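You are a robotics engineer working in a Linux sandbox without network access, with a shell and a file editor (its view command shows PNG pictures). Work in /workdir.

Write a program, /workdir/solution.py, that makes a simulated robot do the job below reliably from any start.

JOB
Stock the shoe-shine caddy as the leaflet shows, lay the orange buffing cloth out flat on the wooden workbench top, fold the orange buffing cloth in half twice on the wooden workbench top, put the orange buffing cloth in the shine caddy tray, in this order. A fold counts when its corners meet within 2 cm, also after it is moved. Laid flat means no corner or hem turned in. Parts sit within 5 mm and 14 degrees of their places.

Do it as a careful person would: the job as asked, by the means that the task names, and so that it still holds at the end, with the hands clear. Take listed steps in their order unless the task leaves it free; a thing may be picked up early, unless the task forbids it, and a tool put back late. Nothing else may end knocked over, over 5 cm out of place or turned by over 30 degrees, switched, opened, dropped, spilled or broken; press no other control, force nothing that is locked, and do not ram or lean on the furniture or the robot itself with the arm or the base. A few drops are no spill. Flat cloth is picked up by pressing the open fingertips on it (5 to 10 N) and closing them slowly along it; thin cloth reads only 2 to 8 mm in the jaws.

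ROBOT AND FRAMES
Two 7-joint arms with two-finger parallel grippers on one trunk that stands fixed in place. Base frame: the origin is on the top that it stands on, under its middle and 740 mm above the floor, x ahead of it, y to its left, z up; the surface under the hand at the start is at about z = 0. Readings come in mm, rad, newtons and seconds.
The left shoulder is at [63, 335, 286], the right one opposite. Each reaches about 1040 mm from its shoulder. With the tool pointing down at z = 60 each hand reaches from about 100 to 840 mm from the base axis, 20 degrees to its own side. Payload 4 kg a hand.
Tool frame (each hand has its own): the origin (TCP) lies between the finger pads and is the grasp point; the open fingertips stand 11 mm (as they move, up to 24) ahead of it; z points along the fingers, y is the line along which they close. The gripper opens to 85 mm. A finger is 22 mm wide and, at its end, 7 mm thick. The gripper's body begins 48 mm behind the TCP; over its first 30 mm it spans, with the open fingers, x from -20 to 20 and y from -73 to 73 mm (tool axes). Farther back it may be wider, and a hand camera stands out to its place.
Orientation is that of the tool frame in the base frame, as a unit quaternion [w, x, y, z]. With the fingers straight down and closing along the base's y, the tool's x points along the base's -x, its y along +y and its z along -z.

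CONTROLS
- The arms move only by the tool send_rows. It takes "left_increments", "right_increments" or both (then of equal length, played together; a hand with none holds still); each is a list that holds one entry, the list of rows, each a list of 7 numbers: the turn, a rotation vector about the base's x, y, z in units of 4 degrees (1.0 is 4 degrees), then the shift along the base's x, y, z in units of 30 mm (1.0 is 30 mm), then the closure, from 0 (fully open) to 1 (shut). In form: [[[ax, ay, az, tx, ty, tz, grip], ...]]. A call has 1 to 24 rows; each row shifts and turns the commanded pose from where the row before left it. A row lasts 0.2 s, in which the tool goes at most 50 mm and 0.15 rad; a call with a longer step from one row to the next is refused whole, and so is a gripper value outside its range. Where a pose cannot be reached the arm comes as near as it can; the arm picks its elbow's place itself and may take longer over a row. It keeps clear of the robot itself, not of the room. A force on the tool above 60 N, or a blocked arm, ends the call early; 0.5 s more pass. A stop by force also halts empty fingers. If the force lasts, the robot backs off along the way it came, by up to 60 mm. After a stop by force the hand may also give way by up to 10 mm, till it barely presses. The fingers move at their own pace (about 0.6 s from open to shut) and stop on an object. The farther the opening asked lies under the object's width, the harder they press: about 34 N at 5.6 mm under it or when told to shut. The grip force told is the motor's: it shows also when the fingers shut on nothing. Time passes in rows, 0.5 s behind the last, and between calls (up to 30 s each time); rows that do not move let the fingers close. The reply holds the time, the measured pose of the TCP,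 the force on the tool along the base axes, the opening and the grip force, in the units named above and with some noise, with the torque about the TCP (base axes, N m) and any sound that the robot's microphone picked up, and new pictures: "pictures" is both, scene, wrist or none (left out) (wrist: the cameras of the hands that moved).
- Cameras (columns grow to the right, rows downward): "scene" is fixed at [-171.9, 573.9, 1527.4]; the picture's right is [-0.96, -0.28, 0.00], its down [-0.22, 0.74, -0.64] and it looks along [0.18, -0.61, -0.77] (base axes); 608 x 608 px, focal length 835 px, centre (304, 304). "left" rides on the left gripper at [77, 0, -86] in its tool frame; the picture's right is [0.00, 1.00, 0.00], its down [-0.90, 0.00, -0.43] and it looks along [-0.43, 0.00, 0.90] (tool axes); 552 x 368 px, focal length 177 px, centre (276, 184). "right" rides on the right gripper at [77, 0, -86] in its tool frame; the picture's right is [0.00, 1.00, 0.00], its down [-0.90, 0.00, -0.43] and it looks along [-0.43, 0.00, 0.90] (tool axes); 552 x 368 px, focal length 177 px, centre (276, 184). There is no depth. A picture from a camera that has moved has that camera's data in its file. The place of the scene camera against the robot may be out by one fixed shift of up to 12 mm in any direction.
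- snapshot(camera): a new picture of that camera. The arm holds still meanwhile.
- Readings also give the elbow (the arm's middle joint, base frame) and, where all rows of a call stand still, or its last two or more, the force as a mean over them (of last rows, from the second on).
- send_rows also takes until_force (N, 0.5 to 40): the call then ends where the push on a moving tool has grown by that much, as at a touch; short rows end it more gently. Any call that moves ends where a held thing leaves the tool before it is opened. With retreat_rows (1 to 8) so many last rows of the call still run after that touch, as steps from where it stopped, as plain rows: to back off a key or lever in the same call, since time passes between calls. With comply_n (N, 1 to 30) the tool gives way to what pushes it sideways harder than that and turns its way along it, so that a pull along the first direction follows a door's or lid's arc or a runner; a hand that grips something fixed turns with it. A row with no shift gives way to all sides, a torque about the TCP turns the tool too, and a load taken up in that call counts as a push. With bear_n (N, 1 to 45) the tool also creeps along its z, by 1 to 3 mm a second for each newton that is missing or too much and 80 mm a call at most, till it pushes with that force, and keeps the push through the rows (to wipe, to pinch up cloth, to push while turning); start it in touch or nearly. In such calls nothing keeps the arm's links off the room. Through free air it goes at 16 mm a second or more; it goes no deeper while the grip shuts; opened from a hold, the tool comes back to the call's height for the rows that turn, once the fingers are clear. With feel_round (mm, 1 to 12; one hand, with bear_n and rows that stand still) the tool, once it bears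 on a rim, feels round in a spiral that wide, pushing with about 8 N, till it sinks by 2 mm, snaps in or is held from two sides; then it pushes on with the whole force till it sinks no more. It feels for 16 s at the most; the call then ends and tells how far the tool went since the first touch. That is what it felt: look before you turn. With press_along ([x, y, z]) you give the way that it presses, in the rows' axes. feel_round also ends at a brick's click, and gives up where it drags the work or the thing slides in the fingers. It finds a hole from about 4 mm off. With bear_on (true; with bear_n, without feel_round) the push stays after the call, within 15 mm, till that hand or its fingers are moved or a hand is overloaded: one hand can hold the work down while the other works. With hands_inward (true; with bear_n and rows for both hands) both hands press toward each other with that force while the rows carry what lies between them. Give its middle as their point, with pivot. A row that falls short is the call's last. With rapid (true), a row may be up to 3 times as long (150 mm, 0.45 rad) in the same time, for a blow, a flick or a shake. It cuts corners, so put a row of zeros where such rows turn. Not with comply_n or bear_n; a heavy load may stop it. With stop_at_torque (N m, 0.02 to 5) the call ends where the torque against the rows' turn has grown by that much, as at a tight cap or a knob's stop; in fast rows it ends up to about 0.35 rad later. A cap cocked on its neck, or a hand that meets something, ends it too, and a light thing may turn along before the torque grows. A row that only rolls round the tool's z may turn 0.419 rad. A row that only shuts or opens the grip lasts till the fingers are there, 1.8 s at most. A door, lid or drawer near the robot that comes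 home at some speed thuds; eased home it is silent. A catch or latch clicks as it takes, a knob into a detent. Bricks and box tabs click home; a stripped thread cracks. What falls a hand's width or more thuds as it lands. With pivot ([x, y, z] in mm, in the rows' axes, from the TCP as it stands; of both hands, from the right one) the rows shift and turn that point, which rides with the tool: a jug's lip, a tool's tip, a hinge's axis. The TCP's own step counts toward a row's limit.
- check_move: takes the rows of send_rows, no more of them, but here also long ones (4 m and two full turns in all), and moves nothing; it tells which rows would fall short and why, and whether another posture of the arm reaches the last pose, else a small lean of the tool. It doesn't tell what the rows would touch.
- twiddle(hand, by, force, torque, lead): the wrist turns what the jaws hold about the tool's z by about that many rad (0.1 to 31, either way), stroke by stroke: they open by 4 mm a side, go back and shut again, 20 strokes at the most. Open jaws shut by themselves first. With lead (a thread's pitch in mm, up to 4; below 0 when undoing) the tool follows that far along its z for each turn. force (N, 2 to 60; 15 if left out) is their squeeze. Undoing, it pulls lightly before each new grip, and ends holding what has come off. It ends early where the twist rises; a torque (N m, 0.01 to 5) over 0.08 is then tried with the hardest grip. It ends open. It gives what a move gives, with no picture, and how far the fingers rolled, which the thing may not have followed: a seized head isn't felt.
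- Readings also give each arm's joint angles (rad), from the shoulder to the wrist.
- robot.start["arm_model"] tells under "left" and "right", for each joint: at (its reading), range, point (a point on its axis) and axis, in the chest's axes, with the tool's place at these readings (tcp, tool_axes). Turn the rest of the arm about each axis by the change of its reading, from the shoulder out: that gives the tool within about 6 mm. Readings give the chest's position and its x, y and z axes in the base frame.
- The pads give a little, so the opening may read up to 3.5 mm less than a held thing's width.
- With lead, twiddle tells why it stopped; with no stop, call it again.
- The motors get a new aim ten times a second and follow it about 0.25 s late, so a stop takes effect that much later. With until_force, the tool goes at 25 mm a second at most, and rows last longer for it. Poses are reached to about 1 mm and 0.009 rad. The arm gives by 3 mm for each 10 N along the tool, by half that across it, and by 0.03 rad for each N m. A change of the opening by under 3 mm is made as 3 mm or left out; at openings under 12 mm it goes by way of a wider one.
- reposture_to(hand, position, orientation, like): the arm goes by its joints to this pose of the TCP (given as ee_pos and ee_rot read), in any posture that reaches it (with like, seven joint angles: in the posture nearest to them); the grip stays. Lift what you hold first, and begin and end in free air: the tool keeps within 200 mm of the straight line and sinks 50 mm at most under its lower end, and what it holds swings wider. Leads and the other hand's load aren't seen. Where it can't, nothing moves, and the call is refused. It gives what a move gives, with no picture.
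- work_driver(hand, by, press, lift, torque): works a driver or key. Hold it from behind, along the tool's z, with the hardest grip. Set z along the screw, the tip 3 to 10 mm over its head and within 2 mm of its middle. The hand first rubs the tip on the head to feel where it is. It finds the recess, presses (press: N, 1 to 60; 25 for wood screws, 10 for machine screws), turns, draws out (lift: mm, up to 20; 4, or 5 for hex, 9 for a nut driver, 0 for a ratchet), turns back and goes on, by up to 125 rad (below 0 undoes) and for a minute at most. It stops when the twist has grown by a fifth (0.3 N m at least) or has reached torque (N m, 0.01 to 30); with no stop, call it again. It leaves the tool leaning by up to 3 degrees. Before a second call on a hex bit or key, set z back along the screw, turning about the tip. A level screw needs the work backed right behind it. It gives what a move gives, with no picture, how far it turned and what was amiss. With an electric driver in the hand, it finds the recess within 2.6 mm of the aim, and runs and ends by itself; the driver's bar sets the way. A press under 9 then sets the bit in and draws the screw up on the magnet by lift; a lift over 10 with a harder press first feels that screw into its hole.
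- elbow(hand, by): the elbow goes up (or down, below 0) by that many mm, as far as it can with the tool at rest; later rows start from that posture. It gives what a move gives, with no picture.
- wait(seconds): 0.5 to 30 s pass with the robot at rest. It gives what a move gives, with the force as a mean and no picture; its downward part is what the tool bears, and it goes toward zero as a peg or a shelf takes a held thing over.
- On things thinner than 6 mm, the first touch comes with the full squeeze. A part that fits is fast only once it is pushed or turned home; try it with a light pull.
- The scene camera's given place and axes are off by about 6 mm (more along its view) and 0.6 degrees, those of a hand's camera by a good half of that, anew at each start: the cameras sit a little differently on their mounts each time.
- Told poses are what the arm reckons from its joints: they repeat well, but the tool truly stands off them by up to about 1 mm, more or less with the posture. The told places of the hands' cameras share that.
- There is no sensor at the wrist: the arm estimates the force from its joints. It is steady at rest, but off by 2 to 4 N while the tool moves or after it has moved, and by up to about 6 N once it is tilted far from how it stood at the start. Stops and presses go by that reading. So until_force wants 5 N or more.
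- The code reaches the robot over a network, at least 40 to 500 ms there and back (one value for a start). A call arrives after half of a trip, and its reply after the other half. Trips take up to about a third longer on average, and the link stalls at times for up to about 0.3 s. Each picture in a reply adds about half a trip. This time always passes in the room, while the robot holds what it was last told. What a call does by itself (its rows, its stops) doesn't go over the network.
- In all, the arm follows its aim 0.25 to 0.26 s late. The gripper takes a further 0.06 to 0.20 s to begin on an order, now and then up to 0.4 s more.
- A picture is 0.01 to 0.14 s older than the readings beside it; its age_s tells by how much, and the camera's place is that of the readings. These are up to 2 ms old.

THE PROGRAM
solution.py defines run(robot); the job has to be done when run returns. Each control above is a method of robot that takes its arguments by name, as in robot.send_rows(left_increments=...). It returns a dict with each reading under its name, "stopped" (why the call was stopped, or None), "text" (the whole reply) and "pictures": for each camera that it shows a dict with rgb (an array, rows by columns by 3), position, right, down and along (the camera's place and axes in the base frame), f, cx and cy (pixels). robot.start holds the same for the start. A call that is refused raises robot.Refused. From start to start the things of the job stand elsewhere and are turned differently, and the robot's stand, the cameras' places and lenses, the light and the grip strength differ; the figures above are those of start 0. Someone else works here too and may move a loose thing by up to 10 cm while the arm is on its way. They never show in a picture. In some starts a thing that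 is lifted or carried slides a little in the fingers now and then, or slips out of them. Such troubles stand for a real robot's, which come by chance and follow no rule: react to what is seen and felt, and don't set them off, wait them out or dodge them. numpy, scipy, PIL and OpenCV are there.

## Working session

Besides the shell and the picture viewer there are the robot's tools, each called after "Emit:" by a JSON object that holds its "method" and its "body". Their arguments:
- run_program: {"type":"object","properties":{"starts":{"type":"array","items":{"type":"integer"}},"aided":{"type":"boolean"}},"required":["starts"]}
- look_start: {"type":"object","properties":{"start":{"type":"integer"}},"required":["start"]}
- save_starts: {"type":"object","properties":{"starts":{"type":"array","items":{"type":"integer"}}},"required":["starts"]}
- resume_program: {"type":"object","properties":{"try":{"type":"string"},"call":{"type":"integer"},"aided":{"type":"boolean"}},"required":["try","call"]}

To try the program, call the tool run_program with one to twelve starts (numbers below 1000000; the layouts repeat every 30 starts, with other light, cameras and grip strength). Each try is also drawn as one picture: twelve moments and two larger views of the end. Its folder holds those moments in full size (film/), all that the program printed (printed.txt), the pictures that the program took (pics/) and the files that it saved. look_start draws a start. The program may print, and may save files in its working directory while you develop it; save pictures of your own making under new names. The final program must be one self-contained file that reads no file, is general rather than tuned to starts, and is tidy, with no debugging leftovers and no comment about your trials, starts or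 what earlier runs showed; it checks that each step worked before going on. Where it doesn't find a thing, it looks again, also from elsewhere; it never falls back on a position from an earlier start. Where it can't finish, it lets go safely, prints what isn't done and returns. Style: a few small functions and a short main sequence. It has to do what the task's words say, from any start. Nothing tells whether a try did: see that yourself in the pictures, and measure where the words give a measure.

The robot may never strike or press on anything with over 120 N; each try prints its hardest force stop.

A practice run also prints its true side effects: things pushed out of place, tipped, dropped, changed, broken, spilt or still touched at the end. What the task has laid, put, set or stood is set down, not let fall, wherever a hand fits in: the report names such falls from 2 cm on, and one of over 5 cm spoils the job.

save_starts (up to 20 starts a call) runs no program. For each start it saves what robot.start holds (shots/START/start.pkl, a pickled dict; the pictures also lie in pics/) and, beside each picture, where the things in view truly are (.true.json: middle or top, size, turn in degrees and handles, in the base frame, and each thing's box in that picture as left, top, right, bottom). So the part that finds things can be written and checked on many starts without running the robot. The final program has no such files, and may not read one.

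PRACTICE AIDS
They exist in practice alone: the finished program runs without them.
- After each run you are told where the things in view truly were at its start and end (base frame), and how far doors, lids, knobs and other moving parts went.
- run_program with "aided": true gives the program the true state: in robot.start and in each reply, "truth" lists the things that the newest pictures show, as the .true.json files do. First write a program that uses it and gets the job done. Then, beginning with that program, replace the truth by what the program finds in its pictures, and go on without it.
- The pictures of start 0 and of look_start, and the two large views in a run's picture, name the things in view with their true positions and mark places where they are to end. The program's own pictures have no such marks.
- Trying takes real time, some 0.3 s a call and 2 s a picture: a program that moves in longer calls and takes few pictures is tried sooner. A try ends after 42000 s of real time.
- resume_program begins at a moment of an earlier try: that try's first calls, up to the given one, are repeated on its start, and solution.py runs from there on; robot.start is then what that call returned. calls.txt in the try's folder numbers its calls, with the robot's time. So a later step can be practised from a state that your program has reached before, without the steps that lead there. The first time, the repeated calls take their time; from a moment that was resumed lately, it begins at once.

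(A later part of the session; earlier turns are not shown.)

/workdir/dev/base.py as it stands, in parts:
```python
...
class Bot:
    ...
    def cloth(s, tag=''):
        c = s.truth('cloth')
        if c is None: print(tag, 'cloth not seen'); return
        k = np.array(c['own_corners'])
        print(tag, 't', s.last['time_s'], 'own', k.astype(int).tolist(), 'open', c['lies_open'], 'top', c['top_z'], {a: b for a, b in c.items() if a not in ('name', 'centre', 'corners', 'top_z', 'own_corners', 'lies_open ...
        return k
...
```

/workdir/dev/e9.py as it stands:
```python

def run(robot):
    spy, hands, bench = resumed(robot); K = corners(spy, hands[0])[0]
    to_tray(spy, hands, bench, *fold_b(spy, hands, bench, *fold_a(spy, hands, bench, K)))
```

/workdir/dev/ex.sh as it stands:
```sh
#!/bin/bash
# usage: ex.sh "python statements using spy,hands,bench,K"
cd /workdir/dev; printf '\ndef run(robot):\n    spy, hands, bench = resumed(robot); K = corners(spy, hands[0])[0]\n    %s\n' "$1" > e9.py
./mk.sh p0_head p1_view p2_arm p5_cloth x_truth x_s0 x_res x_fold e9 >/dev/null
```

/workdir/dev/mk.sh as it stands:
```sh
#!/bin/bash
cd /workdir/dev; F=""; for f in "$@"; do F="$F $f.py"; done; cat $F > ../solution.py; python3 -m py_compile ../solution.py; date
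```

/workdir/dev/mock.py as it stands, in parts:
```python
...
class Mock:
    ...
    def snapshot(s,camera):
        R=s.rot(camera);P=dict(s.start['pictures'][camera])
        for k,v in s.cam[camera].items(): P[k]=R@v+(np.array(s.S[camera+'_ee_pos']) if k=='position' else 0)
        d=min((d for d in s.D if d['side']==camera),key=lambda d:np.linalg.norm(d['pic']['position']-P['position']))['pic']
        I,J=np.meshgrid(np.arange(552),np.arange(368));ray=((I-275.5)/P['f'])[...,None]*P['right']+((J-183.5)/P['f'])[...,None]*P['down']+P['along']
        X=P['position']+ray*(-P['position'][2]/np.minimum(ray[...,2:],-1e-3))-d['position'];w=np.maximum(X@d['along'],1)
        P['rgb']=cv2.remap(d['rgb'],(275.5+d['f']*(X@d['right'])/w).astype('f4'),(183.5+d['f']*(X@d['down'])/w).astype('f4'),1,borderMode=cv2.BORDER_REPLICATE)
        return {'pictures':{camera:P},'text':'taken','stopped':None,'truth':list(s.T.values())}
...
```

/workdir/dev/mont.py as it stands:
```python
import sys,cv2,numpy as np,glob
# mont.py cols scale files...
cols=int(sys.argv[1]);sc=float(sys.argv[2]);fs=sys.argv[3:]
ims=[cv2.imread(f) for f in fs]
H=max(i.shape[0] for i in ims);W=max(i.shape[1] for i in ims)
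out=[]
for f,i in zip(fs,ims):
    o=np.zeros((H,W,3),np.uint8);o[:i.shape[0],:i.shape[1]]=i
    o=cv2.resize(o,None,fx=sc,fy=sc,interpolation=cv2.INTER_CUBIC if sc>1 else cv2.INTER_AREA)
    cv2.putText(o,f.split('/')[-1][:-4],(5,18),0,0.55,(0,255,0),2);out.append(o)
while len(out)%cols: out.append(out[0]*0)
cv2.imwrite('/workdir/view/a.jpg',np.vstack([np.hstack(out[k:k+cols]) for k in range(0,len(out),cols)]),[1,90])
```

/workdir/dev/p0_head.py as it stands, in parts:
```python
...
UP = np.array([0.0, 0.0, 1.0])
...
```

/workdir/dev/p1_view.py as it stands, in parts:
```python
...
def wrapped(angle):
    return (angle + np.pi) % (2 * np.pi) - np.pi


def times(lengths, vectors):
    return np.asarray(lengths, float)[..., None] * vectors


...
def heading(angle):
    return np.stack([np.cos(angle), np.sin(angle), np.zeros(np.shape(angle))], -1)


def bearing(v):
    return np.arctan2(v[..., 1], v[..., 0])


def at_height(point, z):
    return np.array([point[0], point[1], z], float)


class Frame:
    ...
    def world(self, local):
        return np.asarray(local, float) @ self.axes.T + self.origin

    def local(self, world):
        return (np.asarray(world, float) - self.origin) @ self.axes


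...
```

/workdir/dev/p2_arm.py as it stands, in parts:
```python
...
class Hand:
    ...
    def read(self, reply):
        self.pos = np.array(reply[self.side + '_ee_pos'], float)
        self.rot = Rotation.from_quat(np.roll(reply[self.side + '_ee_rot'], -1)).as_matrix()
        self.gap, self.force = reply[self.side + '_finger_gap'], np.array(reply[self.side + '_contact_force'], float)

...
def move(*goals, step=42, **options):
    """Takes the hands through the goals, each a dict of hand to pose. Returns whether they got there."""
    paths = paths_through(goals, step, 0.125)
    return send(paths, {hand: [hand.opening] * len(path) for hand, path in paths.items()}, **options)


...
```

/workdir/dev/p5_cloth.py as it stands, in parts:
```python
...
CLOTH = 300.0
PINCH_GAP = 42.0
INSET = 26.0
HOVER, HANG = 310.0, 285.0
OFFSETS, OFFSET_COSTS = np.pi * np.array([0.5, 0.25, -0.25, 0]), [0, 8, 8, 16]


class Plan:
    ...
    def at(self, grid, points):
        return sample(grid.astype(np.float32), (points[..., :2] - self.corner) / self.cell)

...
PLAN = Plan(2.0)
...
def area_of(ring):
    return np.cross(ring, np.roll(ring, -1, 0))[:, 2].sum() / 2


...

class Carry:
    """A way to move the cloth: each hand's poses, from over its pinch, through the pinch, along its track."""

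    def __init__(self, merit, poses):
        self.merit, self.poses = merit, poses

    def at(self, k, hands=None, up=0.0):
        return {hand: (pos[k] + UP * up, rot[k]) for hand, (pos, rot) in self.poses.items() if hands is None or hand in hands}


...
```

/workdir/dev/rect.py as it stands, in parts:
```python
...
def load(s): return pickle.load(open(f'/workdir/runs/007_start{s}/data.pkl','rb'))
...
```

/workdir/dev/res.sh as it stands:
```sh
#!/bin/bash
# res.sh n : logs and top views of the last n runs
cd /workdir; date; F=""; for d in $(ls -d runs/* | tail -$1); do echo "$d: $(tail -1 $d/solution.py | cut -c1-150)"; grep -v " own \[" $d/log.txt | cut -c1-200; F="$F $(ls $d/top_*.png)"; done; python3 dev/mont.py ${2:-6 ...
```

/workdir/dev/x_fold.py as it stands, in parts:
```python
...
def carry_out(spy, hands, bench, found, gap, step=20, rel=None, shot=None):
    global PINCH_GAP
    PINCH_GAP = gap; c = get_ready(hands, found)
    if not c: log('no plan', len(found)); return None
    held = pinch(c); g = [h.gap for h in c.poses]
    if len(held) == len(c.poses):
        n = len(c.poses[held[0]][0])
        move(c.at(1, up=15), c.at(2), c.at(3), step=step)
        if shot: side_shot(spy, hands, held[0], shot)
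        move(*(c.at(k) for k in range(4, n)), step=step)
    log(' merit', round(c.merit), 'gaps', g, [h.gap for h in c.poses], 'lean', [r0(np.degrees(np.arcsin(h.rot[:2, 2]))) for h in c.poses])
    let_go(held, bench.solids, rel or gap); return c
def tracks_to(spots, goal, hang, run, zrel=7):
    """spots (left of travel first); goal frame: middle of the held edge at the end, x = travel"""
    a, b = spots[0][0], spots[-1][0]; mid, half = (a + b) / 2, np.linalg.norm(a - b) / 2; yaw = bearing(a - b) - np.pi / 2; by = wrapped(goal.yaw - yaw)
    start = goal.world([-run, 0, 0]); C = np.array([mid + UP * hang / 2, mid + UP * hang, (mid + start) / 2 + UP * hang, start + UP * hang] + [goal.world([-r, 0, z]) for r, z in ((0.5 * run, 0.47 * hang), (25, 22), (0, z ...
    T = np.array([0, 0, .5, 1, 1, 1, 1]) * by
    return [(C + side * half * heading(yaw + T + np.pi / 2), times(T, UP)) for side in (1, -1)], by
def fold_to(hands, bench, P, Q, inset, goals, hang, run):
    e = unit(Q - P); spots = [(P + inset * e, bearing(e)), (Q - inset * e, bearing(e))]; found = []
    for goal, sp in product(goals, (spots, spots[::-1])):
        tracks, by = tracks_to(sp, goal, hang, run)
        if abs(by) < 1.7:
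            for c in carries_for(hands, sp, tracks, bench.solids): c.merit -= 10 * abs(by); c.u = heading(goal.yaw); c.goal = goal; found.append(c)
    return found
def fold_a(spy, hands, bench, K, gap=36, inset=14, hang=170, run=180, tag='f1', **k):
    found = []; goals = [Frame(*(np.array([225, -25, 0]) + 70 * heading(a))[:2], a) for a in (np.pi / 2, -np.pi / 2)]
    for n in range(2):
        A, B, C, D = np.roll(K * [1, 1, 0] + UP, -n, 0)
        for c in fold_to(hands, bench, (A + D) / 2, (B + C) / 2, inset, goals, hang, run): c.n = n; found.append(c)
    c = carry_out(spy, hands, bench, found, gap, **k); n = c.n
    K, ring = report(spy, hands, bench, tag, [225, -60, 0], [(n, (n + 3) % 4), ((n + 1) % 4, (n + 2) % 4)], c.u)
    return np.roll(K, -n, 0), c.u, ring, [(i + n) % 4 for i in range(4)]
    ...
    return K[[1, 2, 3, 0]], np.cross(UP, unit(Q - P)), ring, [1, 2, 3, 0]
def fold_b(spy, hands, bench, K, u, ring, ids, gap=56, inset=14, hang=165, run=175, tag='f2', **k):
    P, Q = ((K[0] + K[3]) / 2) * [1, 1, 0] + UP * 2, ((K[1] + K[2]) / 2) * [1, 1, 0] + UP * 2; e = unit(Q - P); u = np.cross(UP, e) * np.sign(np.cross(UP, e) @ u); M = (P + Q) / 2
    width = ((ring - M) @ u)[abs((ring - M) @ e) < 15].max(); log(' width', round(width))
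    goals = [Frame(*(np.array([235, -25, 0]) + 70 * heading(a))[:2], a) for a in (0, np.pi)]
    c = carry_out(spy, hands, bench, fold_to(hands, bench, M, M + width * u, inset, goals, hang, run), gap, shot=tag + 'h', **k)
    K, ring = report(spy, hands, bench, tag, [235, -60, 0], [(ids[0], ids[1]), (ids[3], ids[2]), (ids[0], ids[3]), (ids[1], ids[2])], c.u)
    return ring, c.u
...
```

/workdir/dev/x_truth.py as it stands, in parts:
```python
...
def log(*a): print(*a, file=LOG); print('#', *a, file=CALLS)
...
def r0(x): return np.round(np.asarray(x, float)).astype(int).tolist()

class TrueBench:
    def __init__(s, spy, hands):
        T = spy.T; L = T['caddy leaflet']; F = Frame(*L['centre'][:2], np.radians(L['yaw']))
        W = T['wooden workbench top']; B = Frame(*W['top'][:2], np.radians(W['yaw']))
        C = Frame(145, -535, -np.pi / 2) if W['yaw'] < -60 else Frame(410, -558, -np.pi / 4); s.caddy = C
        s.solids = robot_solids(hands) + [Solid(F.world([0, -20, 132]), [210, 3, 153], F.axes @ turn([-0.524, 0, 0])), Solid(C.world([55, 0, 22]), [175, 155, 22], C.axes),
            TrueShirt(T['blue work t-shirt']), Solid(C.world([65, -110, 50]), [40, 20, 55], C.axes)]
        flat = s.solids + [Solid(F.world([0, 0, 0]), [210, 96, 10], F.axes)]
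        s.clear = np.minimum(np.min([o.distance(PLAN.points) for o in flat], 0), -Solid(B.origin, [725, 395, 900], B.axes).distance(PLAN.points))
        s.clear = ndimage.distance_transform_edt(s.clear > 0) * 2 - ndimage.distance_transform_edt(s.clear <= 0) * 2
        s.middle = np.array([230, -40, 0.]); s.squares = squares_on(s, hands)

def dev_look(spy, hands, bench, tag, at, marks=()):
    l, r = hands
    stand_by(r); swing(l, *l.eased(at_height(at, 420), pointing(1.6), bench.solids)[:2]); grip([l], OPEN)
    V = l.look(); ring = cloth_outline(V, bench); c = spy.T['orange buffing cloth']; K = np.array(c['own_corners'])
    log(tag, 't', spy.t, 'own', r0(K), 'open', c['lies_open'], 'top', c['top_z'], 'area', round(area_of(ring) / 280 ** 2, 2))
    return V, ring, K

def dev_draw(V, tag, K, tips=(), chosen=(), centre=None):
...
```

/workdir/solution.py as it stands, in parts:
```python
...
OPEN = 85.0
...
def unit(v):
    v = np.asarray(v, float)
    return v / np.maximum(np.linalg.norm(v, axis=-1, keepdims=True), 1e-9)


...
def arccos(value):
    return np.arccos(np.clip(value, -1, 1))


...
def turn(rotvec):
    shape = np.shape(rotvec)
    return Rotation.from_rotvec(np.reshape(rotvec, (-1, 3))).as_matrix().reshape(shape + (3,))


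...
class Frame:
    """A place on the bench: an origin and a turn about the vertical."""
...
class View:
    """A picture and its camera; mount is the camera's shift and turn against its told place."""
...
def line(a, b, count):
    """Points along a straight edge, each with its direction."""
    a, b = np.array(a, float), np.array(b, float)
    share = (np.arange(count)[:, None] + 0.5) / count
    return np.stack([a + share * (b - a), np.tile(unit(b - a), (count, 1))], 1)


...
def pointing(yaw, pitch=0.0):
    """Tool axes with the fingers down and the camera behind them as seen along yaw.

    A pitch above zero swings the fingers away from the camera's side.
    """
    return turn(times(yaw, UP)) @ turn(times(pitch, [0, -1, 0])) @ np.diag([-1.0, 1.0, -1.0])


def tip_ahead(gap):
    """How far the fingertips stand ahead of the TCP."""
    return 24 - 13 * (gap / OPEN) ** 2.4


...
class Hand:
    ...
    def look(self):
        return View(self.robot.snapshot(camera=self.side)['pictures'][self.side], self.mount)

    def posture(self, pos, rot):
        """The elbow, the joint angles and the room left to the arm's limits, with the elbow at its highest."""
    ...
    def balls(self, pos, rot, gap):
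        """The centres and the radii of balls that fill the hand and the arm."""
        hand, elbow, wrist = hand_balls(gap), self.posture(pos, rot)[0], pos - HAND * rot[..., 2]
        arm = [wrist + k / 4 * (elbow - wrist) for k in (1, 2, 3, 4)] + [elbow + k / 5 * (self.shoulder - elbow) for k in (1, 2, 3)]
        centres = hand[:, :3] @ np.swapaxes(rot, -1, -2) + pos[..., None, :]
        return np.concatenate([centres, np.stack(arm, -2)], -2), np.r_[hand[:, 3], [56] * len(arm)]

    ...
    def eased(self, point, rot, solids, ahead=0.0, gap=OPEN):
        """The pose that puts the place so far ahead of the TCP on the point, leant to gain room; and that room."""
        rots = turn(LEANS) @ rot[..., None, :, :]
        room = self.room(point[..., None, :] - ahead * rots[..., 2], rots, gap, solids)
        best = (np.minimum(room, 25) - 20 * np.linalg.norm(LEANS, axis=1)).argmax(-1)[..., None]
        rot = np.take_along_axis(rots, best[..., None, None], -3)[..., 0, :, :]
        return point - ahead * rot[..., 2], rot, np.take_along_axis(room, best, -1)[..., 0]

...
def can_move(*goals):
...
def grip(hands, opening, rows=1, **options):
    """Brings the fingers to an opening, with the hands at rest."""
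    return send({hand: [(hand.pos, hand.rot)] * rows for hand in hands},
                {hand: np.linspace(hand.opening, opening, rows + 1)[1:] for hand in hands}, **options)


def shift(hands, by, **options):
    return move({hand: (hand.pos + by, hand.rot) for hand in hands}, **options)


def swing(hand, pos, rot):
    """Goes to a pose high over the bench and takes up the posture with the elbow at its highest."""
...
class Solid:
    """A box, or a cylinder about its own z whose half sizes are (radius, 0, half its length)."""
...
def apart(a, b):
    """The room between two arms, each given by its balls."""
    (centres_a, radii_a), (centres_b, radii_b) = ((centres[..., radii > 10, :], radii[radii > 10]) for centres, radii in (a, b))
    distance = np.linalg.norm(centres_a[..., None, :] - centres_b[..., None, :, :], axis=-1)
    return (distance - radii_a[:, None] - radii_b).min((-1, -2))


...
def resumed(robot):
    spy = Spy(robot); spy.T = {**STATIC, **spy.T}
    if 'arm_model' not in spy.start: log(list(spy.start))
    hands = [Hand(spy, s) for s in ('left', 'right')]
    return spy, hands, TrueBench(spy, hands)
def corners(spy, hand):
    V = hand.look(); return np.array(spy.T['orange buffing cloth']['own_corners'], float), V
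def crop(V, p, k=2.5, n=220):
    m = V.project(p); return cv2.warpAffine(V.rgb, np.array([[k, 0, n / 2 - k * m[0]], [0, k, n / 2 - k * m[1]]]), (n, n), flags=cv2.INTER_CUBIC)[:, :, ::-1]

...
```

View /workdir/view/a.jpg

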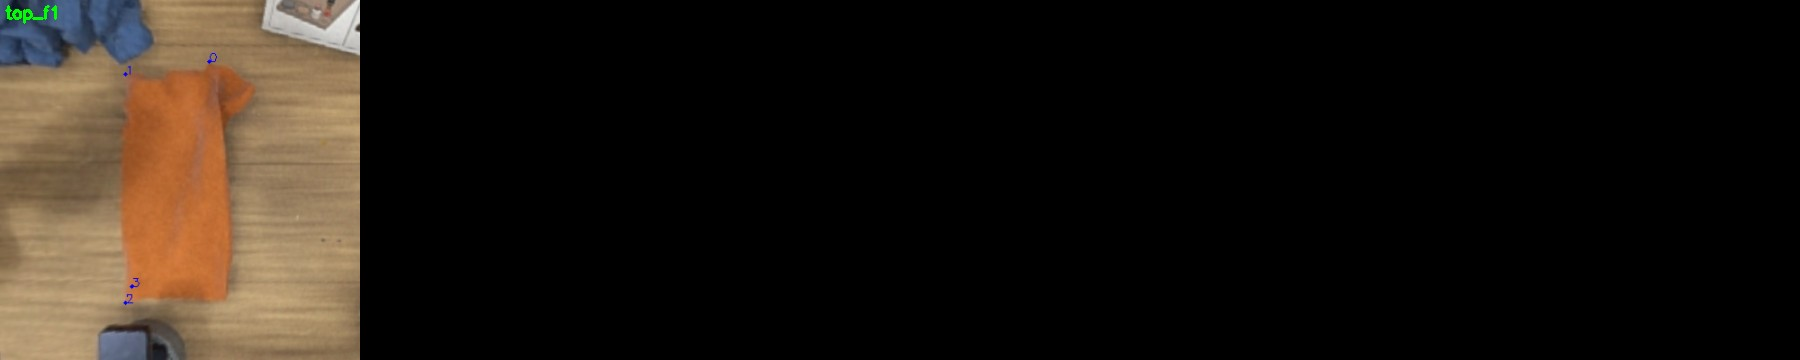

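```bash
cd /workdir; python3 - <<'EOF'
s=open('dev/x_fold.py').read()
a=s.index("def tracks_to"); b=s.index("def fold_to")
s=s[:a]+'''def tracks_to(spots, goal, L, span, zrel=7):
    """spots (left of travel first); goal frame: middle of the held edge at the end, x = travel; L hangs below the fingers"""
    a, b = spots[0][0], spots[-1][0]; mid, half = at_height((a + b) / 2, 0), np.linalg.norm(a - b) / 2; yaw = bearing(a - b) - np.pi / 2; by = wrapped(goal.yaw - yaw)
    laying = goal.world([[-L - 95, 0, L + 18], [-L - 15, 0, L - 15], [-0.5 * L - 15, 0, 0.45 * L], [-25, 0, 22], [0, 0, zrel]])
    C = np.r_[[mid + UP * 40, (2 * mid + at_height(laying[0], 0)) / 3 + UP * (L + 25), (mid + 2 * at_height(laying[0], 0)) / 3 + UP * (L + 25)], laying]
    T = np.array([0, 0.2, .6, 1, 1, 1, 1, 1]) * by; H = np.array([(half + span / 2) / 2] + [span / 2] * 7)
    return [(C + side * times(H, heading(yaw + T + np.pi / 2)), times(T, UP)) for side in (1, -1)], by
'''+s[b:]
s=s.replace("def fold_to(hands, bench, P, Q, inset, goals, hang, run)","def fold_to(hands, bench, P, Q, inset, goals, L, span)").replace("tracks_to(sp, goal, hang, run)","tracks_to(sp, goal, L, span)")
s=s.replace("gap=36, inset=14, hang=170, run=180,","gap=36, inset=14, span=270,").replace("inset, goals, hang, run): c.n","inset, goals, 150 - gap / 2, span): c.n")
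s=s.replace("gap=56, inset=14, hang=165, run=175,","gap=56, inset=14,").replace("inset, goals, hang, run), gap","inset, goals, 150 - gap / 2, width - 2 * inset), gap")
s=s.replace("c = carry_out(spy, hands, bench, found, gap, **k); n = c.n","c = carry_out(spy, hands, bench, found, gap, shot=tag + 'h', **k); n = c.n")
s=s.replace("move(c.at(1, up=15), c.at(2), c.at(3), step=step)","move(c.at(1, up=15), *(c.at(k) for k in range(2, 6)), step=step)").replace("range(4, n)","range(6, n)")
open('dev/x_fold.py','w').write(s)
EOF
dev/ex.sh "to_tray(spy, hands, bench, *fold_b(spy, hands, bench, *fold_a(spy, hands, bench, K)))"; sed -i 's/170,180/132,270/;s/165,175/122,110/;/^for h,p,o/,$d' /tmp/t1.py; python3 /tmp/t1.py | cut -c1-200
```

```text
[]
[]
[(63, np.float64(23.710595136009616), [array([-0.  , -0.2 , -0.98]), array([ 0.  ,  0.2 , -0.98])])] 0.013718128204345703
```

Emit:
{"method": "resume_program", "body": {"try": "012_start0", "call": 75, "aided": true}}

```text
start 0: the program crashed; ended at 212 s after 1 calls; force stops 0; side effects: none; picture: runs/026_start0/film.png
truly, at the start (base frame, mm): black polish tin middle [50.0, -776.0, 21.0], turned -118.0 degrees; tan polish tin middle [200.0, -712.0, 24.0], turned -90.0 degrees; leather cream bottle middle [117.0, -712.0, 48.0], turned -90.0 degrees; polish dauber middle [282.0, -753.0, 55.0], turned -126.0 degrees; orange buffing cloth middle [165.0, -146.0, 23.0], its own corners [[127.0, -121.0, 1.0], [72.0, -190.0, 13.0], [191.0, -102.0, 31.0], [194.0, -26.0, 1.0]], 22% lying open; wooden workbench top top [340.0, -340.0, 0.0], turned -90.0 degrees; shine caddy tray top [181.0, -535.0, 18.0], turned -90.0 degrees; shining board middle [145.0, -590.0, 6.0], turned -90.0 degrees; blue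 work t-shirt middle [482.0, 143.0, 44.0], its own corners (two of the hem, then the upper outer ends) [[388.0, 135.0, 4.0], [492.0, 161.0, 2.0], [401.0, 14.0, 12.0], [413.0, 202.0, 1.0]], the middle of its top edge [592.0, 111.0, 4.0], 12% lying open; wooden shine caddy middle [145.0, -535.0, 28.0], turned -90.0 degrees; caddy leaflet middle [479.0, -377.0, 133.0], turned -105.0 degrees
truly, at the end (base frame, mm): black polish tin middle [50.0, -776.0, 21.0], turned -118.0 degrees; tan polish tin middle [200.0, -712.0, 24.0], turned -90.0 degrees; leather cream bottle middle [117.0, -712.0, 48.0], turned -90.0 degrees; polish dauber middle [282.0, -753.0, 55.0], turned -126.0 degrees; orange buffing cloth middle [227.0, 32.0, 3.0], its own corners [[135.0, -162.0, 1.0], [397.0, -46.0, 1.0], [308.0, 220.0, 4.0], [43.0, 133.0, 1.0]], 94% lying open; wooden workbench top top [340.0, -340.0, 0.0], turned -90.0 degrees; shine caddy tray top [181.0, -535.0, 18.0], turned -90.0 degrees; caddy leaflet middle [479.0, -377.0, 133.0], turned -105.0 degrees; wooden shine caddy middle [145.0, -535.0, 28.0], turned -90.0 degrees; shining board middle [145.0, -590.0, 6.0], turned -90.0 degrees
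Traceback (most recent call last):
  File "solution.py", line 823, in run
    to_tray(spy, hands, bench, *fold_b(spy, hands, bench, *fold_a(spy, hands, bench, K)))
                                                           ~~~~~~^^^^^^^^^^^^^^^^^^^^^^
  File "solution.py", line 794, in fold_a
    c = carry_out(spy, hands, bench, found, gap, shot=tag + 'h', **k); n = c.n
                                                                           ^^^
AttributeError: 'NoneType' object has no attribute 'n'
```

```bash
cd /workdir; dev/res.sh 1 6 0.8
```

```text
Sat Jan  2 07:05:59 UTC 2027
runs/026_start0:     to_tray(spy, hands, bench, *fold_b(spy, hands, bench, *fold_a(spy, hands, bench, K)))
no plan 0ls: cannot access 'runs/026_start0/top_*.png': No such file or directory
Traceback (most recent call last):
  File "/workdir/dev/mont.py", line 5, in <module>
    H=max(i.shape[0] for i in ims);W=max(i.shape[1] for i in ims)
ValueError: max() iterable argument is empty
```

View /workdir/view/a.jpg

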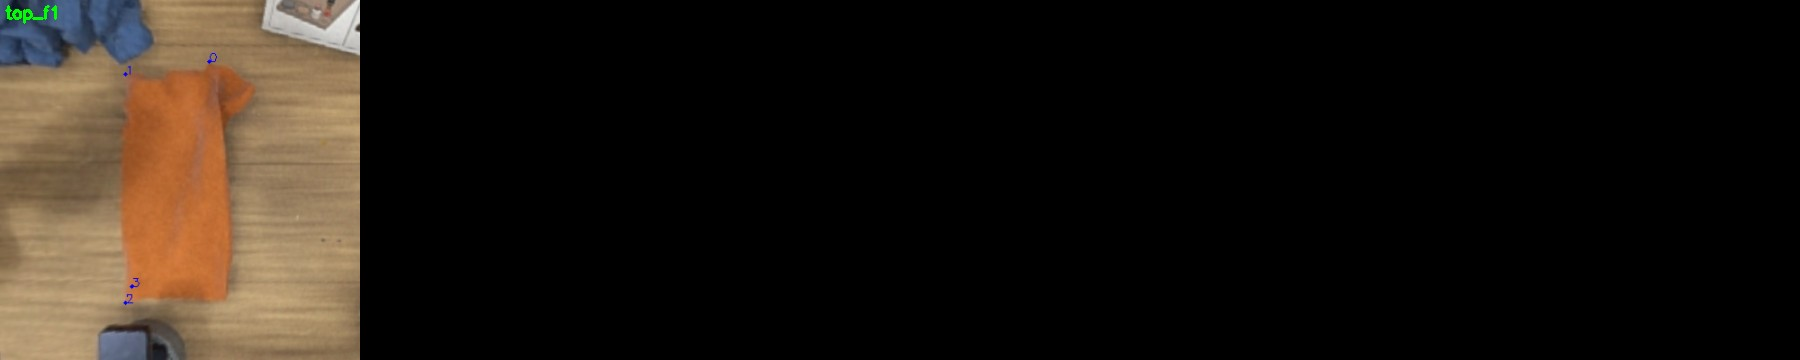

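```bash
cd /workdir; cp dev/p5_cloth.py dev/old_p5.py; python3 - <<'EOF'
s=open('dev/p5_cloth.py').read()
head=s[:s.index("class Carry:")]
head=head.replace('''PINCH_GAP = 42.0
INSET = 26.0
HOVER, HANG = 310.0, 285.0
OFFSETS, OFFSET_COSTS = np.pi * np.array([0.5, 0.25, -0.25, 0]), [0, 8, 8, 16]
''','''HOVER = 310.0
''')
new='''class Pinch:
    """A place to pinch: the point, the bearing of the ridge into the cloth and the opening to start from.

    Slant is the angle between the ridge and the cloth's trail when it is laid; leeway lists other turns that will do.
    """

    def __init__(self, edge, inward, inset, gap, slant=np.pi / 2, leeway=()):
        self.point = at_height(edge, 1) + inset * heading(inward)
        self.inward, self.gap, self.slant, self.turns = inward, gap, slant, np.r_[0, leeway]


class Carry:
    """A way to move the cloth: each hand's poses, from over its pinch, through the pinch, along its track."""

    def __init__(self, merit, poses, gap):
        self.merit, self.poses, self.gap = merit, poses, gap
        self.lane = None

    def at(self, k, hands=None, up=0.0):
        return {hand: (pos[k] + UP * up, rot[k]) for hand, (pos, rot) in self.poses.items() if hands is None or hand in hands}

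    def rest(self, first):
        return [self.at(k) for k in range(first, len(next(iter(self.poses.values()))[0]))]


def pinch_poses(hand, pinch, yaws, solids):
    """For each yaw, the best pose in which the fingertips stand on the cloth, and its merit."""
    pitches = np.array([0, 0.2, -0.2, 0.4, -0.4, 0.6, -0.6])
    rot = pointing(yaws[:, None], pitches)
    pos = pinch.point - tip_ahead(pinch.gap) * rot[..., 2] + times(11 * abs(np.sin(pitches)) + 1, UP)
    room = np.min([hand.room(pos + UP * up, rot, pinch.gap, solids) for up in (0, 80)], axis=0)
    merit = np.where(room > 6, np.minimum(room, 25) - 50 * abs(pitches), -np.inf)
    best = np.arange(len(yaws)), merit.argmax(1)
    return pos[best], rot[best], merit[best]


def holds_for(hand, pinch, track, solids, other=None):
    """A hand's best ways to pinch and then to follow a track (points, turns of the cloth there).

    Other is the pinch and the track of the other hand, to which this one leaves room.
    """
    turns = np.tile(pinch.turns, 2)
    yaws = pinch.inward + turns + np.repeat([0, np.pi], len(pinch.turns))
    beside = [Solid(other[0].point + UP * 230, [60, 0, 170])] if other else []
    pos, rot, merit = pinch_poses(hand, pinch, yaws, solids + beside)
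    kept = merit > -np.inf
    yaws, pos, rot, merit = yaws[kept], pos[kept], rot[kept], (merit - 25 * abs(turns))[kept]
    if not kept.any():
        return pos, rot, merit
    points, others = (np.r_[[at_height(job[0].point, HOVER)], job[1][0]] for job in ((pinch, track), other or (pinch, track)))
    beside = [Solid(others[:, None, None] + UP * 230, [60, 0, 170])] if other else []
    way = hand.eased(points, pointing(yaws[:, None] + np.r_[0, track[1]]), solids + beside, tip_ahead(0), 20)
    pos, rot, room = np.insert(way[0], 1, pos, axis=1), np.insert(way[1], 1, rot, axis=1), way[2].min(1)
    unwinds = abs(np.diff(hand.posture(pos, rot)[1][..., 6])).max(1) > np.pi
    leaning = np.arccos(-rot[..., 2, 2].clip(-1, 1))
    merit = np.where((room > 5) & ~unwinds, merit + np.minimum(room, 25) - 20 * (leaning.mean(1) + leaning[:, -1]), -np.inf)
    best = [k for k in np.argsort(-merit)[:4] if merit[k] > -np.inf]
    return pos[best], rot[best], merit[best]


def carries_for(hands, pinches, tracks, solids):
    """The ways in which one hand for each pinch can take it along its track."""
    jobs, found, gap = list(zip(pinches, tracks)), [], pinches[0].gap
    if len(jobs) == 1:
        return [Carry(merit, {hand: (pos, rot)}, gap) for hand in hands
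                for pos, rot, merit in zip(*holds_for(hand, *jobs[0], solids))]
    for first, second in (hands, hands[::-1]):
        if unit(first.shoulder - second.shoulder) @ unit(tracks[0][0][-1] - tracks[1][0][-1]) < -0.3:
            continue
        a = holds_for(first, *jobs[0], solids, jobs[1])
        b = holds_for(second, *jobs[1], solids, jobs[0]) if len(a[2]) else a
        if len(b[2]):
            room = apart(first.balls(a[0][:, None], a[1][:, None], gap), second.balls(b[0], b[1], gap)).min(-1)
            merit = a[2][:, None] + b[2] + 0.6 * np.minimum(room, 70)
            i, j = np.unravel_index(np.where(room > 15, merit, -np.inf).argmax(), merit.shape)
            if room[i, j] > 15:
                found.append(Carry(merit[i, j], {first: (a[0][i], a[1][i]), second: (b[0][j], b[1][j])}, gap))
    return found


def ease_of(hands, choices, solids):
    """The merit of the best of these choices of pinches."""
    found = [carry.merit for pinches in choices
             for carry in carries_for(hands, pinches, [(pinch.point[None] + 60 * UP, [0]) for pinch in pinches], solids)]
    return max(found, default=-np.inf)


def lanes_on(bench, length, width):
    """Places to lay cloth, as (merit, frame): it is drawn in along the frame's x and its held edge ends at the origin."""
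    sheet = np.array([(x, y, 0) for x in np.linspace(-length, 0, 9) for y in np.linspace(-width / 2, width / 2, 9)])
    centres = PLAN.points[::5, ::5].reshape(-1, 3)
    away = np.linalg.norm(centres - bench.middle, axis=1)
    centres, away = (values[(away < 260) & (PLAN.at(bench.clear, centres) > 60)] for values in (centres, away))
    found = []
    for yaw in np.arange(24) * np.pi / 12:
        ends = centres + length / 2 * heading(yaw)
        room, run_up = (PLAN.at(bench.clear, ends[:, None] + sheet @ turn(UP * yaw).T - back * heading(yaw)).min(1)
                        for back in (0, 70))
        merit = 1.5 * np.minimum(room, 30) + 0.3 * np.clip(run_up, -70, 10) - 0.05 * away
        for _ in range(5):
            best = merit.argmax()
            if room[best] > 0:
                found.append((merit[best], Frame(*ends[best, :2], yaw)))
            merit[np.linalg.norm(ends - ends[best], axis=1) < 45] = -1e3
    return found


def tracks_to(lane, pinches, hang, span):
    """How the pinches, the left one first, lift cloth that hangs so far and lay it in the lane; and how far it swings."""
    laying = lane.world([[-hang - 95, 0, hang + 18], [-hang - 15, 0, hang - 15], [-0.5 * hang - 15, 0, 0.45 * hang],
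                         [-25, 0, 22], [0, 0, 7]])
    left, right = pinches[0].point, pinches[-1].point
    middle, over = at_height((left + right) / 2, 0), at_height(laying[0], 0)
    high = UP * (laying[0, 2] + 10)
    centres = np.r_[[middle + 40 * UP, (3 * middle + over) / 4 + high, (middle + 2 * over) / 3 + high], laying]
    shares, tracks = np.array([0, 0.15, 0.6, 1, 1, 1, 1, 1]), []
    widths = span + np.array([0.8, 0.3, 0, 0, 0, 0, 0, 0]) * (np.linalg.norm(left - right) - span)
    swung = wrapped(lane.yaw + np.pi / 2 - bearing(left - right)) if len(pinches) == 2 else 0
    for side, pinch in zip((1, -1), pinches):
        turned = swung + wrapped(lane.yaw + np.pi + side * pinch.slant - pinch.inward - swung)
        across = heading(lane.yaw + np.pi / 2 + (shares - 1) * swung)
        tracks.append((centres + side * times(widths / 2, across), shares * turned))
    return tracks, swung


def carries_to(lanes, hands, pinches, hang, span, solids):
    found = []
    for (merit, lane), order in product(lanes, [pinches, pinches[::-1]][:len(pinches)]):
        tracks, swung = tracks_to(lane, order, hang, span)
        if abs(swung) < 1.9:
            twist = sum(max(0, abs(turns[-1] - swung) - 0.8) for _, turns in tracks)
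            for carry in carries_for(hands, order, tracks, solids):
                carry.merit, carry.lane = carry.merit + merit - 8 * abs(swung) - 15 * twist, lane
                found.append(carry)
    return found


def stand_by(hand):
    """Takes a hand out of the way, to its own side."""
    side = np.sign(hand.shoulder[1])
    pos = np.array([290, 270 if side > 0 else -480, 390.0])
    if np.linalg.norm(hand.pos - pos) > 20:
        swing(hand, pos, pointing(np.pi + 0.6 * side))


def get_ready(hands, carries):
    """Takes the hands over the pinches of the best carry that the arms can follow, and returns it."""
    for carry in sorted(carries, key=lambda carry: -carry.merit)[:5]:
        for hand in hands:
            if hand not in carry.poses:
                stand_by(hand)
        if all([swing(hand, *carry.at(0)[hand]) for hand in hands if hand in carry.poses]) and can_move(*carry.rest(1)):
            return carry
        for hand in hands[::-1]:
            stand_by(hand)
    return None


def pinch_up(carry):
    """Presses the open fingertips on the cloth and shuts them. Returns whether every hand then holds cloth."""
    hands = list(carry.poses)
    for hand in hands:
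        hand.opening = carry.gap
    if move(carry.at(1, up=80)) and move(carry.at(1, up=5), step=20):
        grip(hands, carry.gap, rows=4, bear_n=8)
        grip(hands, 0, rows=int(carry.gap / 6), bear_n=8)
        move(carry.at(1, up=15), step=10)
    return all(0.6 < hand.gap < 25 for hand in hands)


def let_go(hands, solids, opening=36):
    grip(hands, opening, rows=3)
    shift(hands, UP * 40, step=14)
    move({hand: hand.eased(at_height(hand.pos, HOVER), hand.rot, solids, gap=opening)[:2] for hand in hands})


def across(a, b, inset, gap):
    """The pinches at the two ends of a fold line."""
    return [Pinch(a, bearing(b - a), inset, gap), Pinch(b, bearing(a - b), inset, gap)]
'''
open('dev/p5_cloth.py','w').write(head+new)
EOF
cat > dev/x_fold.py <<'EOF'

def report(spy, hands, bench, tag, at, pairs, u):
    V, ring, K = dev_look(spy, hands, bench, tag, at); dev_draw(V, tag, K, centre=ring.mean(0)); M = np.array([u, np.cross(UP, u), UP])
    log(tag, 'miss', [r0(M @ (K[i] - K[j])) for i, j in pairs], 'top', spy.T['orange buffing cloth']['top_z'], 'area', round(area_of(ring) / 9e4, 3)); return K, ring
def side_shot(spy, h, tag):
    tip = h.pos + 24 * h.rot[:, 2]; V = h.look(); S = View(spy.snapshot(camera='scene')['pictures']['scene'])
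    cv2.imwrite(f'top_{tag}.png', np.vstack([crop(V, tip, 1.6, 400)[60:260], crop(S, tip - 60 * UP, 1.7, 400)[100:300]]))
def carry_out(spy, hands, bench, found, step=20, rel=36, shot=None):
    if DRY: c = max(found, key=lambda c: c.merit); print(len(found), round(c.merit), r0(c.lane.origin), r0(np.degrees(c.lane.yaw))); return c
    c = get_ready(hands, found); hs = list(c.poses); ok = pinch_up(c); g = [h.gap for h in hs]
    if ok:
        move(*c.rest(2)[:4], step=step)
        if shot: side_shot(spy, hs[-1], shot)
        move(*c.rest(6), step=step)
    log(' lane', r0(c.lane.origin[:2]), r0(np.degrees(c.lane.yaw)), 'merit', round(c.merit), 'gaps', g, [h.gap for h in hs], 'lean', [r0(np.degrees(np.arcsin(c.poses[h][1][[1, -1]][:, :2, 2]))) for h in hs])
    let_go(hs, bench.solids, rel); return c
DRY = False
def fold_a(spy, hands, bench, K, gap=36, inset=14, span=270, tag='f1', **k):
    lanes = [(m + 0.5 * ease_of(hands, [across(l.world([-135, 0, 0]), l.world([3, 0, 0]), 14, 56)], bench.solids), l) for m, l in lanes_on(bench, 140, 300)]
    lanes = [x for x in lanes if x[0] > -np.inf]; found = []
    for n in range(2):
        A, B, C, D = np.roll(K, -n, 0)
        for c in carries_to(lanes, hands, across((A + D) / 2, (B + C) / 2, inset, gap), 150 - gap / 2, span, bench.solids): c.n = n; found.append(c)
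    c = carry_out(spy, hands, bench, found, **k); n = c.n; u = heading(c.lane.yaw)
    if DRY: return c.lane
    K, ring = report(spy, hands, bench, tag, c.lane.world([-70, 0, 0]), [(n, (n + 3) % 4), ((n + 1) % 4, (n + 2) % 4)], u)
    return np.roll(K, -n, 0), u, ring, [(i + n) % 4 for i in range(4)]
def fold_b(spy, hands, bench, K, u, ring, ids, gap=56, inset=14, tag='f2', **k):
    e = np.cross(UP, u); mid = ((ring @ e).max() + (ring @ e).min()) / 2; a = (ring @ u)[abs(ring @ e - mid) < 15]; width = np.ptp(a); log(' width', round(width))
    found = carries_to(lanes_on(bench, 140, 140), hands, across(mid * e + a.min() * u, mid * e + a.max() * u, inset, gap), 150 - gap / 2, width - 2 * inset, bench.solids)
    c = carry_out(spy, hands, bench, found, shot=tag + 'h', **k)
    if DRY: return c.lane
    K, ring = report(spy, hands, bench, tag, c.lane.world([-70, 0, 0]), [(ids[0], ids[1]), (ids[3], ids[2]), (ids[0], ids[3]), (ids[1], ids[2])], heading(c.lane.yaw))
    return ring, heading(c.lane.yaw)
def to_tray(spy, hands, bench, ring, w, gap=56, inset=20, tag='f3', **k):
    e = np.cross(UP, w); mid = ((ring @ e).max() + (ring @ e).min()) / 2; p = mid * e + ((ring @ w)[abs(ring @ e - mid) < 15].max() - inset) * w
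    C = bench.caddy; T = C.world([0, 36, 18]); lanes = []
    for q in range(4): l = Frame(*(T + 68 * heading(C.yaw + q * np.pi / 2))[:2], C.yaw + q * np.pi / 2); l.origin[2] = 20; lanes.append((0, l))
    found = [c for b in (e, -e) for c in carries_to(lanes, hands[1:], [Pinch(p, bearing(b), 0, gap)], 120, 0, [o for n, o in enumerate(bench.solids) if n != 6])]
    c = carry_out(spy, hands, bench, found, shot=tag + 'h', rel=30, **k)
    if DRY: return
    r = hands[1]; swing(r, *r.eased(T + [40, -60, 300], pointing(2.2), bench.solids)[:2]); grip([r], OPEN); K, V = corners(spy, r); dev_draw(V, tag, K, centre=T)
    log(tag, 'corners', r0(K - K.mean(0)), 'top', spy.T['orange buffing cloth']['top_z'])
EOF
sed -i 's/; s.squares = squares_on(s, hands)//' dev/x_truth.py
dev/ex.sh "to_tray(spy, hands, bench, *fold_b(spy, hands, bench, *fold_a(spy, hands, bench, K, shot='f1h')))"
cat > /tmp/t1.py <<'EOF'
import os,pickle,numpy as np,sys,time;os.chdir('/tmp/mock');G={};exec(open('/workdir/solution.py').read(),G);G['DRY']=True;globals().update(G)
class R: start=pickle.load(open('/workdir/shots/0/start.pkl','rb'));Refused=Exception
spy,hands,bench=resumed(R);t=time.time()
K=np.array([[135,-162,1],[397,-46,1],[308,220,1],[43,133,1.]]);l=fold_a(spy,hands,bench,K);print(time.time()-t)
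box=lambda l,w:l.world([(x,y,3) for x in(-135,3) for y in np.linspace(-w,w,31)])
l=fold_b(spy,hands,bench,K,heading(l.yaw),box(l,150),None);print(time.time()-t)
to_tray(spy,hands,bench,box(l,70),heading(l.yaw))
EOF
python3 /tmp/t1.py
```

```text
7 183 [162, -108, 0] 195
0.8853840827941895
19 98 [230, -160, 0] 270
1.8266727924346924
10 38 [181, -603, 20] -90
```

Emit:
{"method": "resume_program", "body": {"try": "012_start0", "call": 75, "aided": true}}

```text
start 0: the program ran to its end; ended at 352 s after 57 calls; force stops 0; side effects: none; picture: runs/027_start0/film.png
truly, at the start (base frame, mm): black polish tin middle [50.0, -776.0, 21.0], turned -118.0 degrees; tan polish tin middle [200.0, -712.0, 24.0], turned -90.0 degrees; leather cream bottle middle [117.0, -712.0, 48.0], turned -90.0 degrees; polish dauber middle [282.0, -753.0, 55.0], turned -126.0 degrees; orange buffing cloth middle [165.0, -146.0, 23.0], its own corners [[127.0, -121.0, 1.0], [72.0, -190.0, 13.0], [191.0, -102.0, 31.0], [194.0, -26.0, 1.0]], 22% lying open; wooden workbench top top [340.0, -340.0, 0.0], turned -90.0 degrees; shine caddy tray top [181.0, -535.0, 18.0], turned -90.0 degrees; shining board middle [145.0, -590.0, 6.0], turned -90.0 degrees; blue work t-shirt middle [482.0, 143.0, 44.0], its own corners (two of the hem, then the upper outer ends) [[388.0, 135.0, 4.0], [492.0, 161.0, 2.0], [401.0, 14.0, 12.0], [413.0, 202.0, 1.0]], the middle of its top edge [592.0, 111.0, 4.0], 12% lying open; wooden shine caddy middle [145.0, -535.0, 28.0], turned -90.0 degrees; caddy leaflet middle [479.0, -377.0, 133.0], turned -105.0 degrees
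truly, at the end (base frame, mm): black polish tin middle [50.0, -776.0, 21.0], turned -118.0 degrees; tan polish tin middle [200.0, -712.0, 24.0], turned -90.0 degrees; leather cream bottle middle [117.0, -712.0, 48.0], turned -90.0 degrees; polish dauber middle [282.0, -753.0, 55.0], turned -126.0 degrees; orange buffing cloth middle [172.0, -551.0, 26.0], its own corners [[155.0, -458.0, 19.0], [229.0, -455.0, 20.0], [261.0, -496.0, 30.0], [196.0, -479.0, 21.0]], 29% lying open; wooden workbench top top [340.0, -340.0, 0.0], turned -90.0 degrees; shine caddy tray top [181.0, -535.0, 18.0], turned -90.0 degrees; wooden shine caddy middle [145.0, -535.0, 28.0], turned -90.0 degrees; shining board middle [145.0, -590.0, 6.0], turned -90.0 degrees; caddy leaflet middle [479.0, -377.0, 133.0], turned -105.0 degrees; blue work t-shirt middle [482.0, 143.0, 44.0], its own corners (two of the hem, then the upper outer ends) [[388.0, 135.0, 4.0], [492.0, 161.0, 2.0], [401.0, 14.0, 12.0], [413.0, 202.0, 1.0]], the middle of its top edge [592.0, 111.0, 4.0], 12% lying open
```

```bash
cd /workdir; dev/res.sh 1 6 0.8
```

```text
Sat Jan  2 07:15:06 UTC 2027
runs/027_start0:     to_tray(spy, hands, bench, *fold_b(spy, hands, bench, *fold_a(spy, hands, bench, K, shot='f1h')))
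 lane [162, -108] 195 merit 183 gaps [2.0, 2.4] [2.4, 2.4] lean [[[0, 0], [-24, 10]], [[-3, 11], [-11, 6]]]
f1 miss [[-81, -21, 3], [-11, -20, 0]] top 29.0 area 0.508
 width 153
 lane [248, -108] 285 merit 123 gaps [2.7, 4.1] [3.6, 4.1] lean [[[-11, -3], [-11, 6]], [[11, 3], [11, 6]]]
f2 miss [[-1, -20, -5], [12, -81, 0], [32, 149, 0], [45, 88, 5]] top 30.0 area 0.315
 lane [181, -603] -90 merit 48 gaps [3.6] [4.1] lean [[[0, 0], [0, 0]]]
f3 corners [[-55, 14, -4], [19, 17, -2], [51, -24, 8], [-14, -7, -2]] top 56.0
```

View /workdir/view/a.jpg

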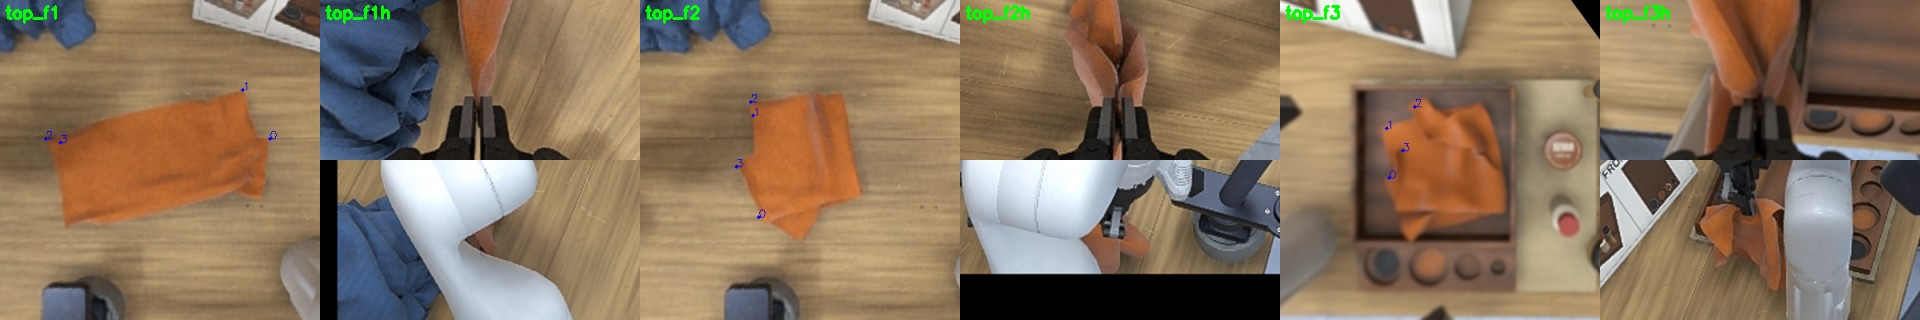

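```bash
cd /workdir; python3 - <<'EOF'
s=open('dev/x_fold.py').read()
s=s.replace("""    if ok:
        move(""","""    if ok and TRACE:
        for goal in c.rest(2):
            move(goal, step=step); K, V = corners(spy, hs[0]); T = [h.pos + 24 * h.rot[:, 2] for h in hs]; F = Frame(*((T[0] + T[-1]) / 2)[:2], bearing(T[0] - T[-1]) + np.pi / 2)
            F = Frame(*F.origin[:2], F.yaw + np.pi * (np.cos(F.yaw - c.lane.yaw) < 0)); log('  z', r0(T[0][2]), 'span', r0(np.linalg.norm(T[0] - T[-1])), r0(F.local(K)))
            STRIP.append(np.vstack([crop(v, t, 1.1, 220) for v, t in ((V, T[0]), (hs[-1].look(), T[-1]))]))
        cv2.imwrite('top_trace.png', np.hstack(STRIP))
    elif ok:
        move(""").replace("DRY = False","DRY = TRACE = False; STRIP = []")
open('dev/x_fold.py','w').write(s)
EOF
dev/ex.sh "globals()['TRACE'] = True; fold_a(spy, hands, bench, K)"
```

```text
(no output)
```

Emit:
{"method": "resume_program", "body": {"try": "012_start0", "call": 75, "aided": true}}

```text
start 0: the program ran to its end; ended at 269 s after 40 calls; force stops 0; side effects: none; picture: runs/028_start0/film.png
truly, at the start (base frame, mm): black polish tin middle [50.0, -776.0, 21.0], turned -118.0 degrees; tan polish tin middle [200.0, -712.0, 24.0], turned -90.0 degrees; leather cream bottle middle [117.0, -712.0, 48.0], turned -90.0 degrees; polish dauber middle [282.0, -753.0, 55.0], turned -126.0 degrees; orange buffing cloth middle [165.0, -146.0, 23.0], its own corners [[127.0, -121.0, 1.0], [72.0, -190.0, 13.0], [191.0, -102.0, 31.0], [194.0, -26.0, 1.0]], 22% lying open; wooden workbench top top [340.0, -340.0, 0.0], turned -90.0 degrees; shine caddy tray top [181.0, -535.0, 18.0], turned -90.0 degrees; shining board middle [145.0, -590.0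, 6.0], turned -90.0 degrees; blue work t-shirt middle [482.0, 143.0, 44.0], its own corners (two of the hem, then the upper outer ends) [[388.0, 135.0, 4.0], [492.0, 161.0, 2.0], [401.0, 14.0, 12.0], [413.0, 202.0, 1.0]], the middle of its top edge [592.0, 111.0, 4.0], 12% lying open; wooden shine caddy middle [145.0, -535.0, 28.0], turned -90.0 degrees; caddy leaflet middle [479.0, -377.0, 133.0], turned -105.0 degrees
truly, at the end (base frame, mm): black polish tin middle [50.0, -776.0, 21.0], turned -118.0 degrees; tan polish tin middle [200.0, -712.0, 24.0], turned -90.0 degrees; leather cream bottle middle [117.0, -712.0, 48.0], turned -90.0 degrees; polish dauber middle [282.0, -753.0, 55.0], turned -126.0 degrees; orange buffing cloth middle [221.0, -100.0, 4.0], its own corners [[315.0, -240.0, 2.0], [327.0, -225.0, 1.0], [255.0, 70.0, 3.0], [243.0, 66.0, 5.0]], 49% lying open; wooden workbench top top [340.0, -340.0, 0.0], turned -90.0 degrees; shine caddy tray top [181.0, -535.0, 18.0], turned -90.0 degrees; caddy leaflet middle [479.0, -377.0, 133.0], turned -105.0 degrees; wooden shine caddy middle [145.0, -535.0, 28.0], turned -90.0 degrees; shining board middle [145.0, -590.0, 6.0], turned -90.0 degrees
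```

```bash
cd /workdir; dev/res.sh 1; python3 dev/mont.py 1 1 $(ls -d runs/* | tail -1)/top_trace.png
```

```text
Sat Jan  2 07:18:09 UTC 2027
runs/028_start0:     globals()['TRACE'] = True; fold_a(spy, hands, bench, K)
  z 40 span 267 [[118, 169, 1], [-117, 157, 1], [-118, -150, 2], [123, -147, 1]]
  z 161 span 269 [[3, 167, 29], [6, 157, 30], [-2, -150, 28], [11, -141, 28]]
  z 159 span 270 [[4, 166, 27], [7, 156, 28], [5, -150, 27], [13, -141, 27]]
  z 150 span 270 [[4, 166, 18], [8, 157, 20], [2, -150, 18], [9, -143, 18]]
  z 117 span 271 [[-23, 169, 2], [-31, 157, 1], [-41, -150, 3], [-32, -147, 4]]
  z 60 span 271 [[-88, 168, 2], [-105, 158, 1], [-104, -150, 3], [-94, -147, 4]]
  z 21 span 270 [[-109, 171, 2], [-124, 161, 8], [-124, -150, 2], [-114, -148, 4]]
  z 7 span 269 [[-106, 170, 1], [-124, 160, 1], [-126, -151, 3], [-116, -148, 4]]
 lane [162, -108] 195 merit 183 gaps [2.0, 2.4] [2.0, 2.4] lean [[[0, 0], [-24, 10]], [[-3, 11], [-11, 6]]]
f1 miss [[-15, -11, -1], [-13, -1, -2]] top 29.0 area 0.487
```

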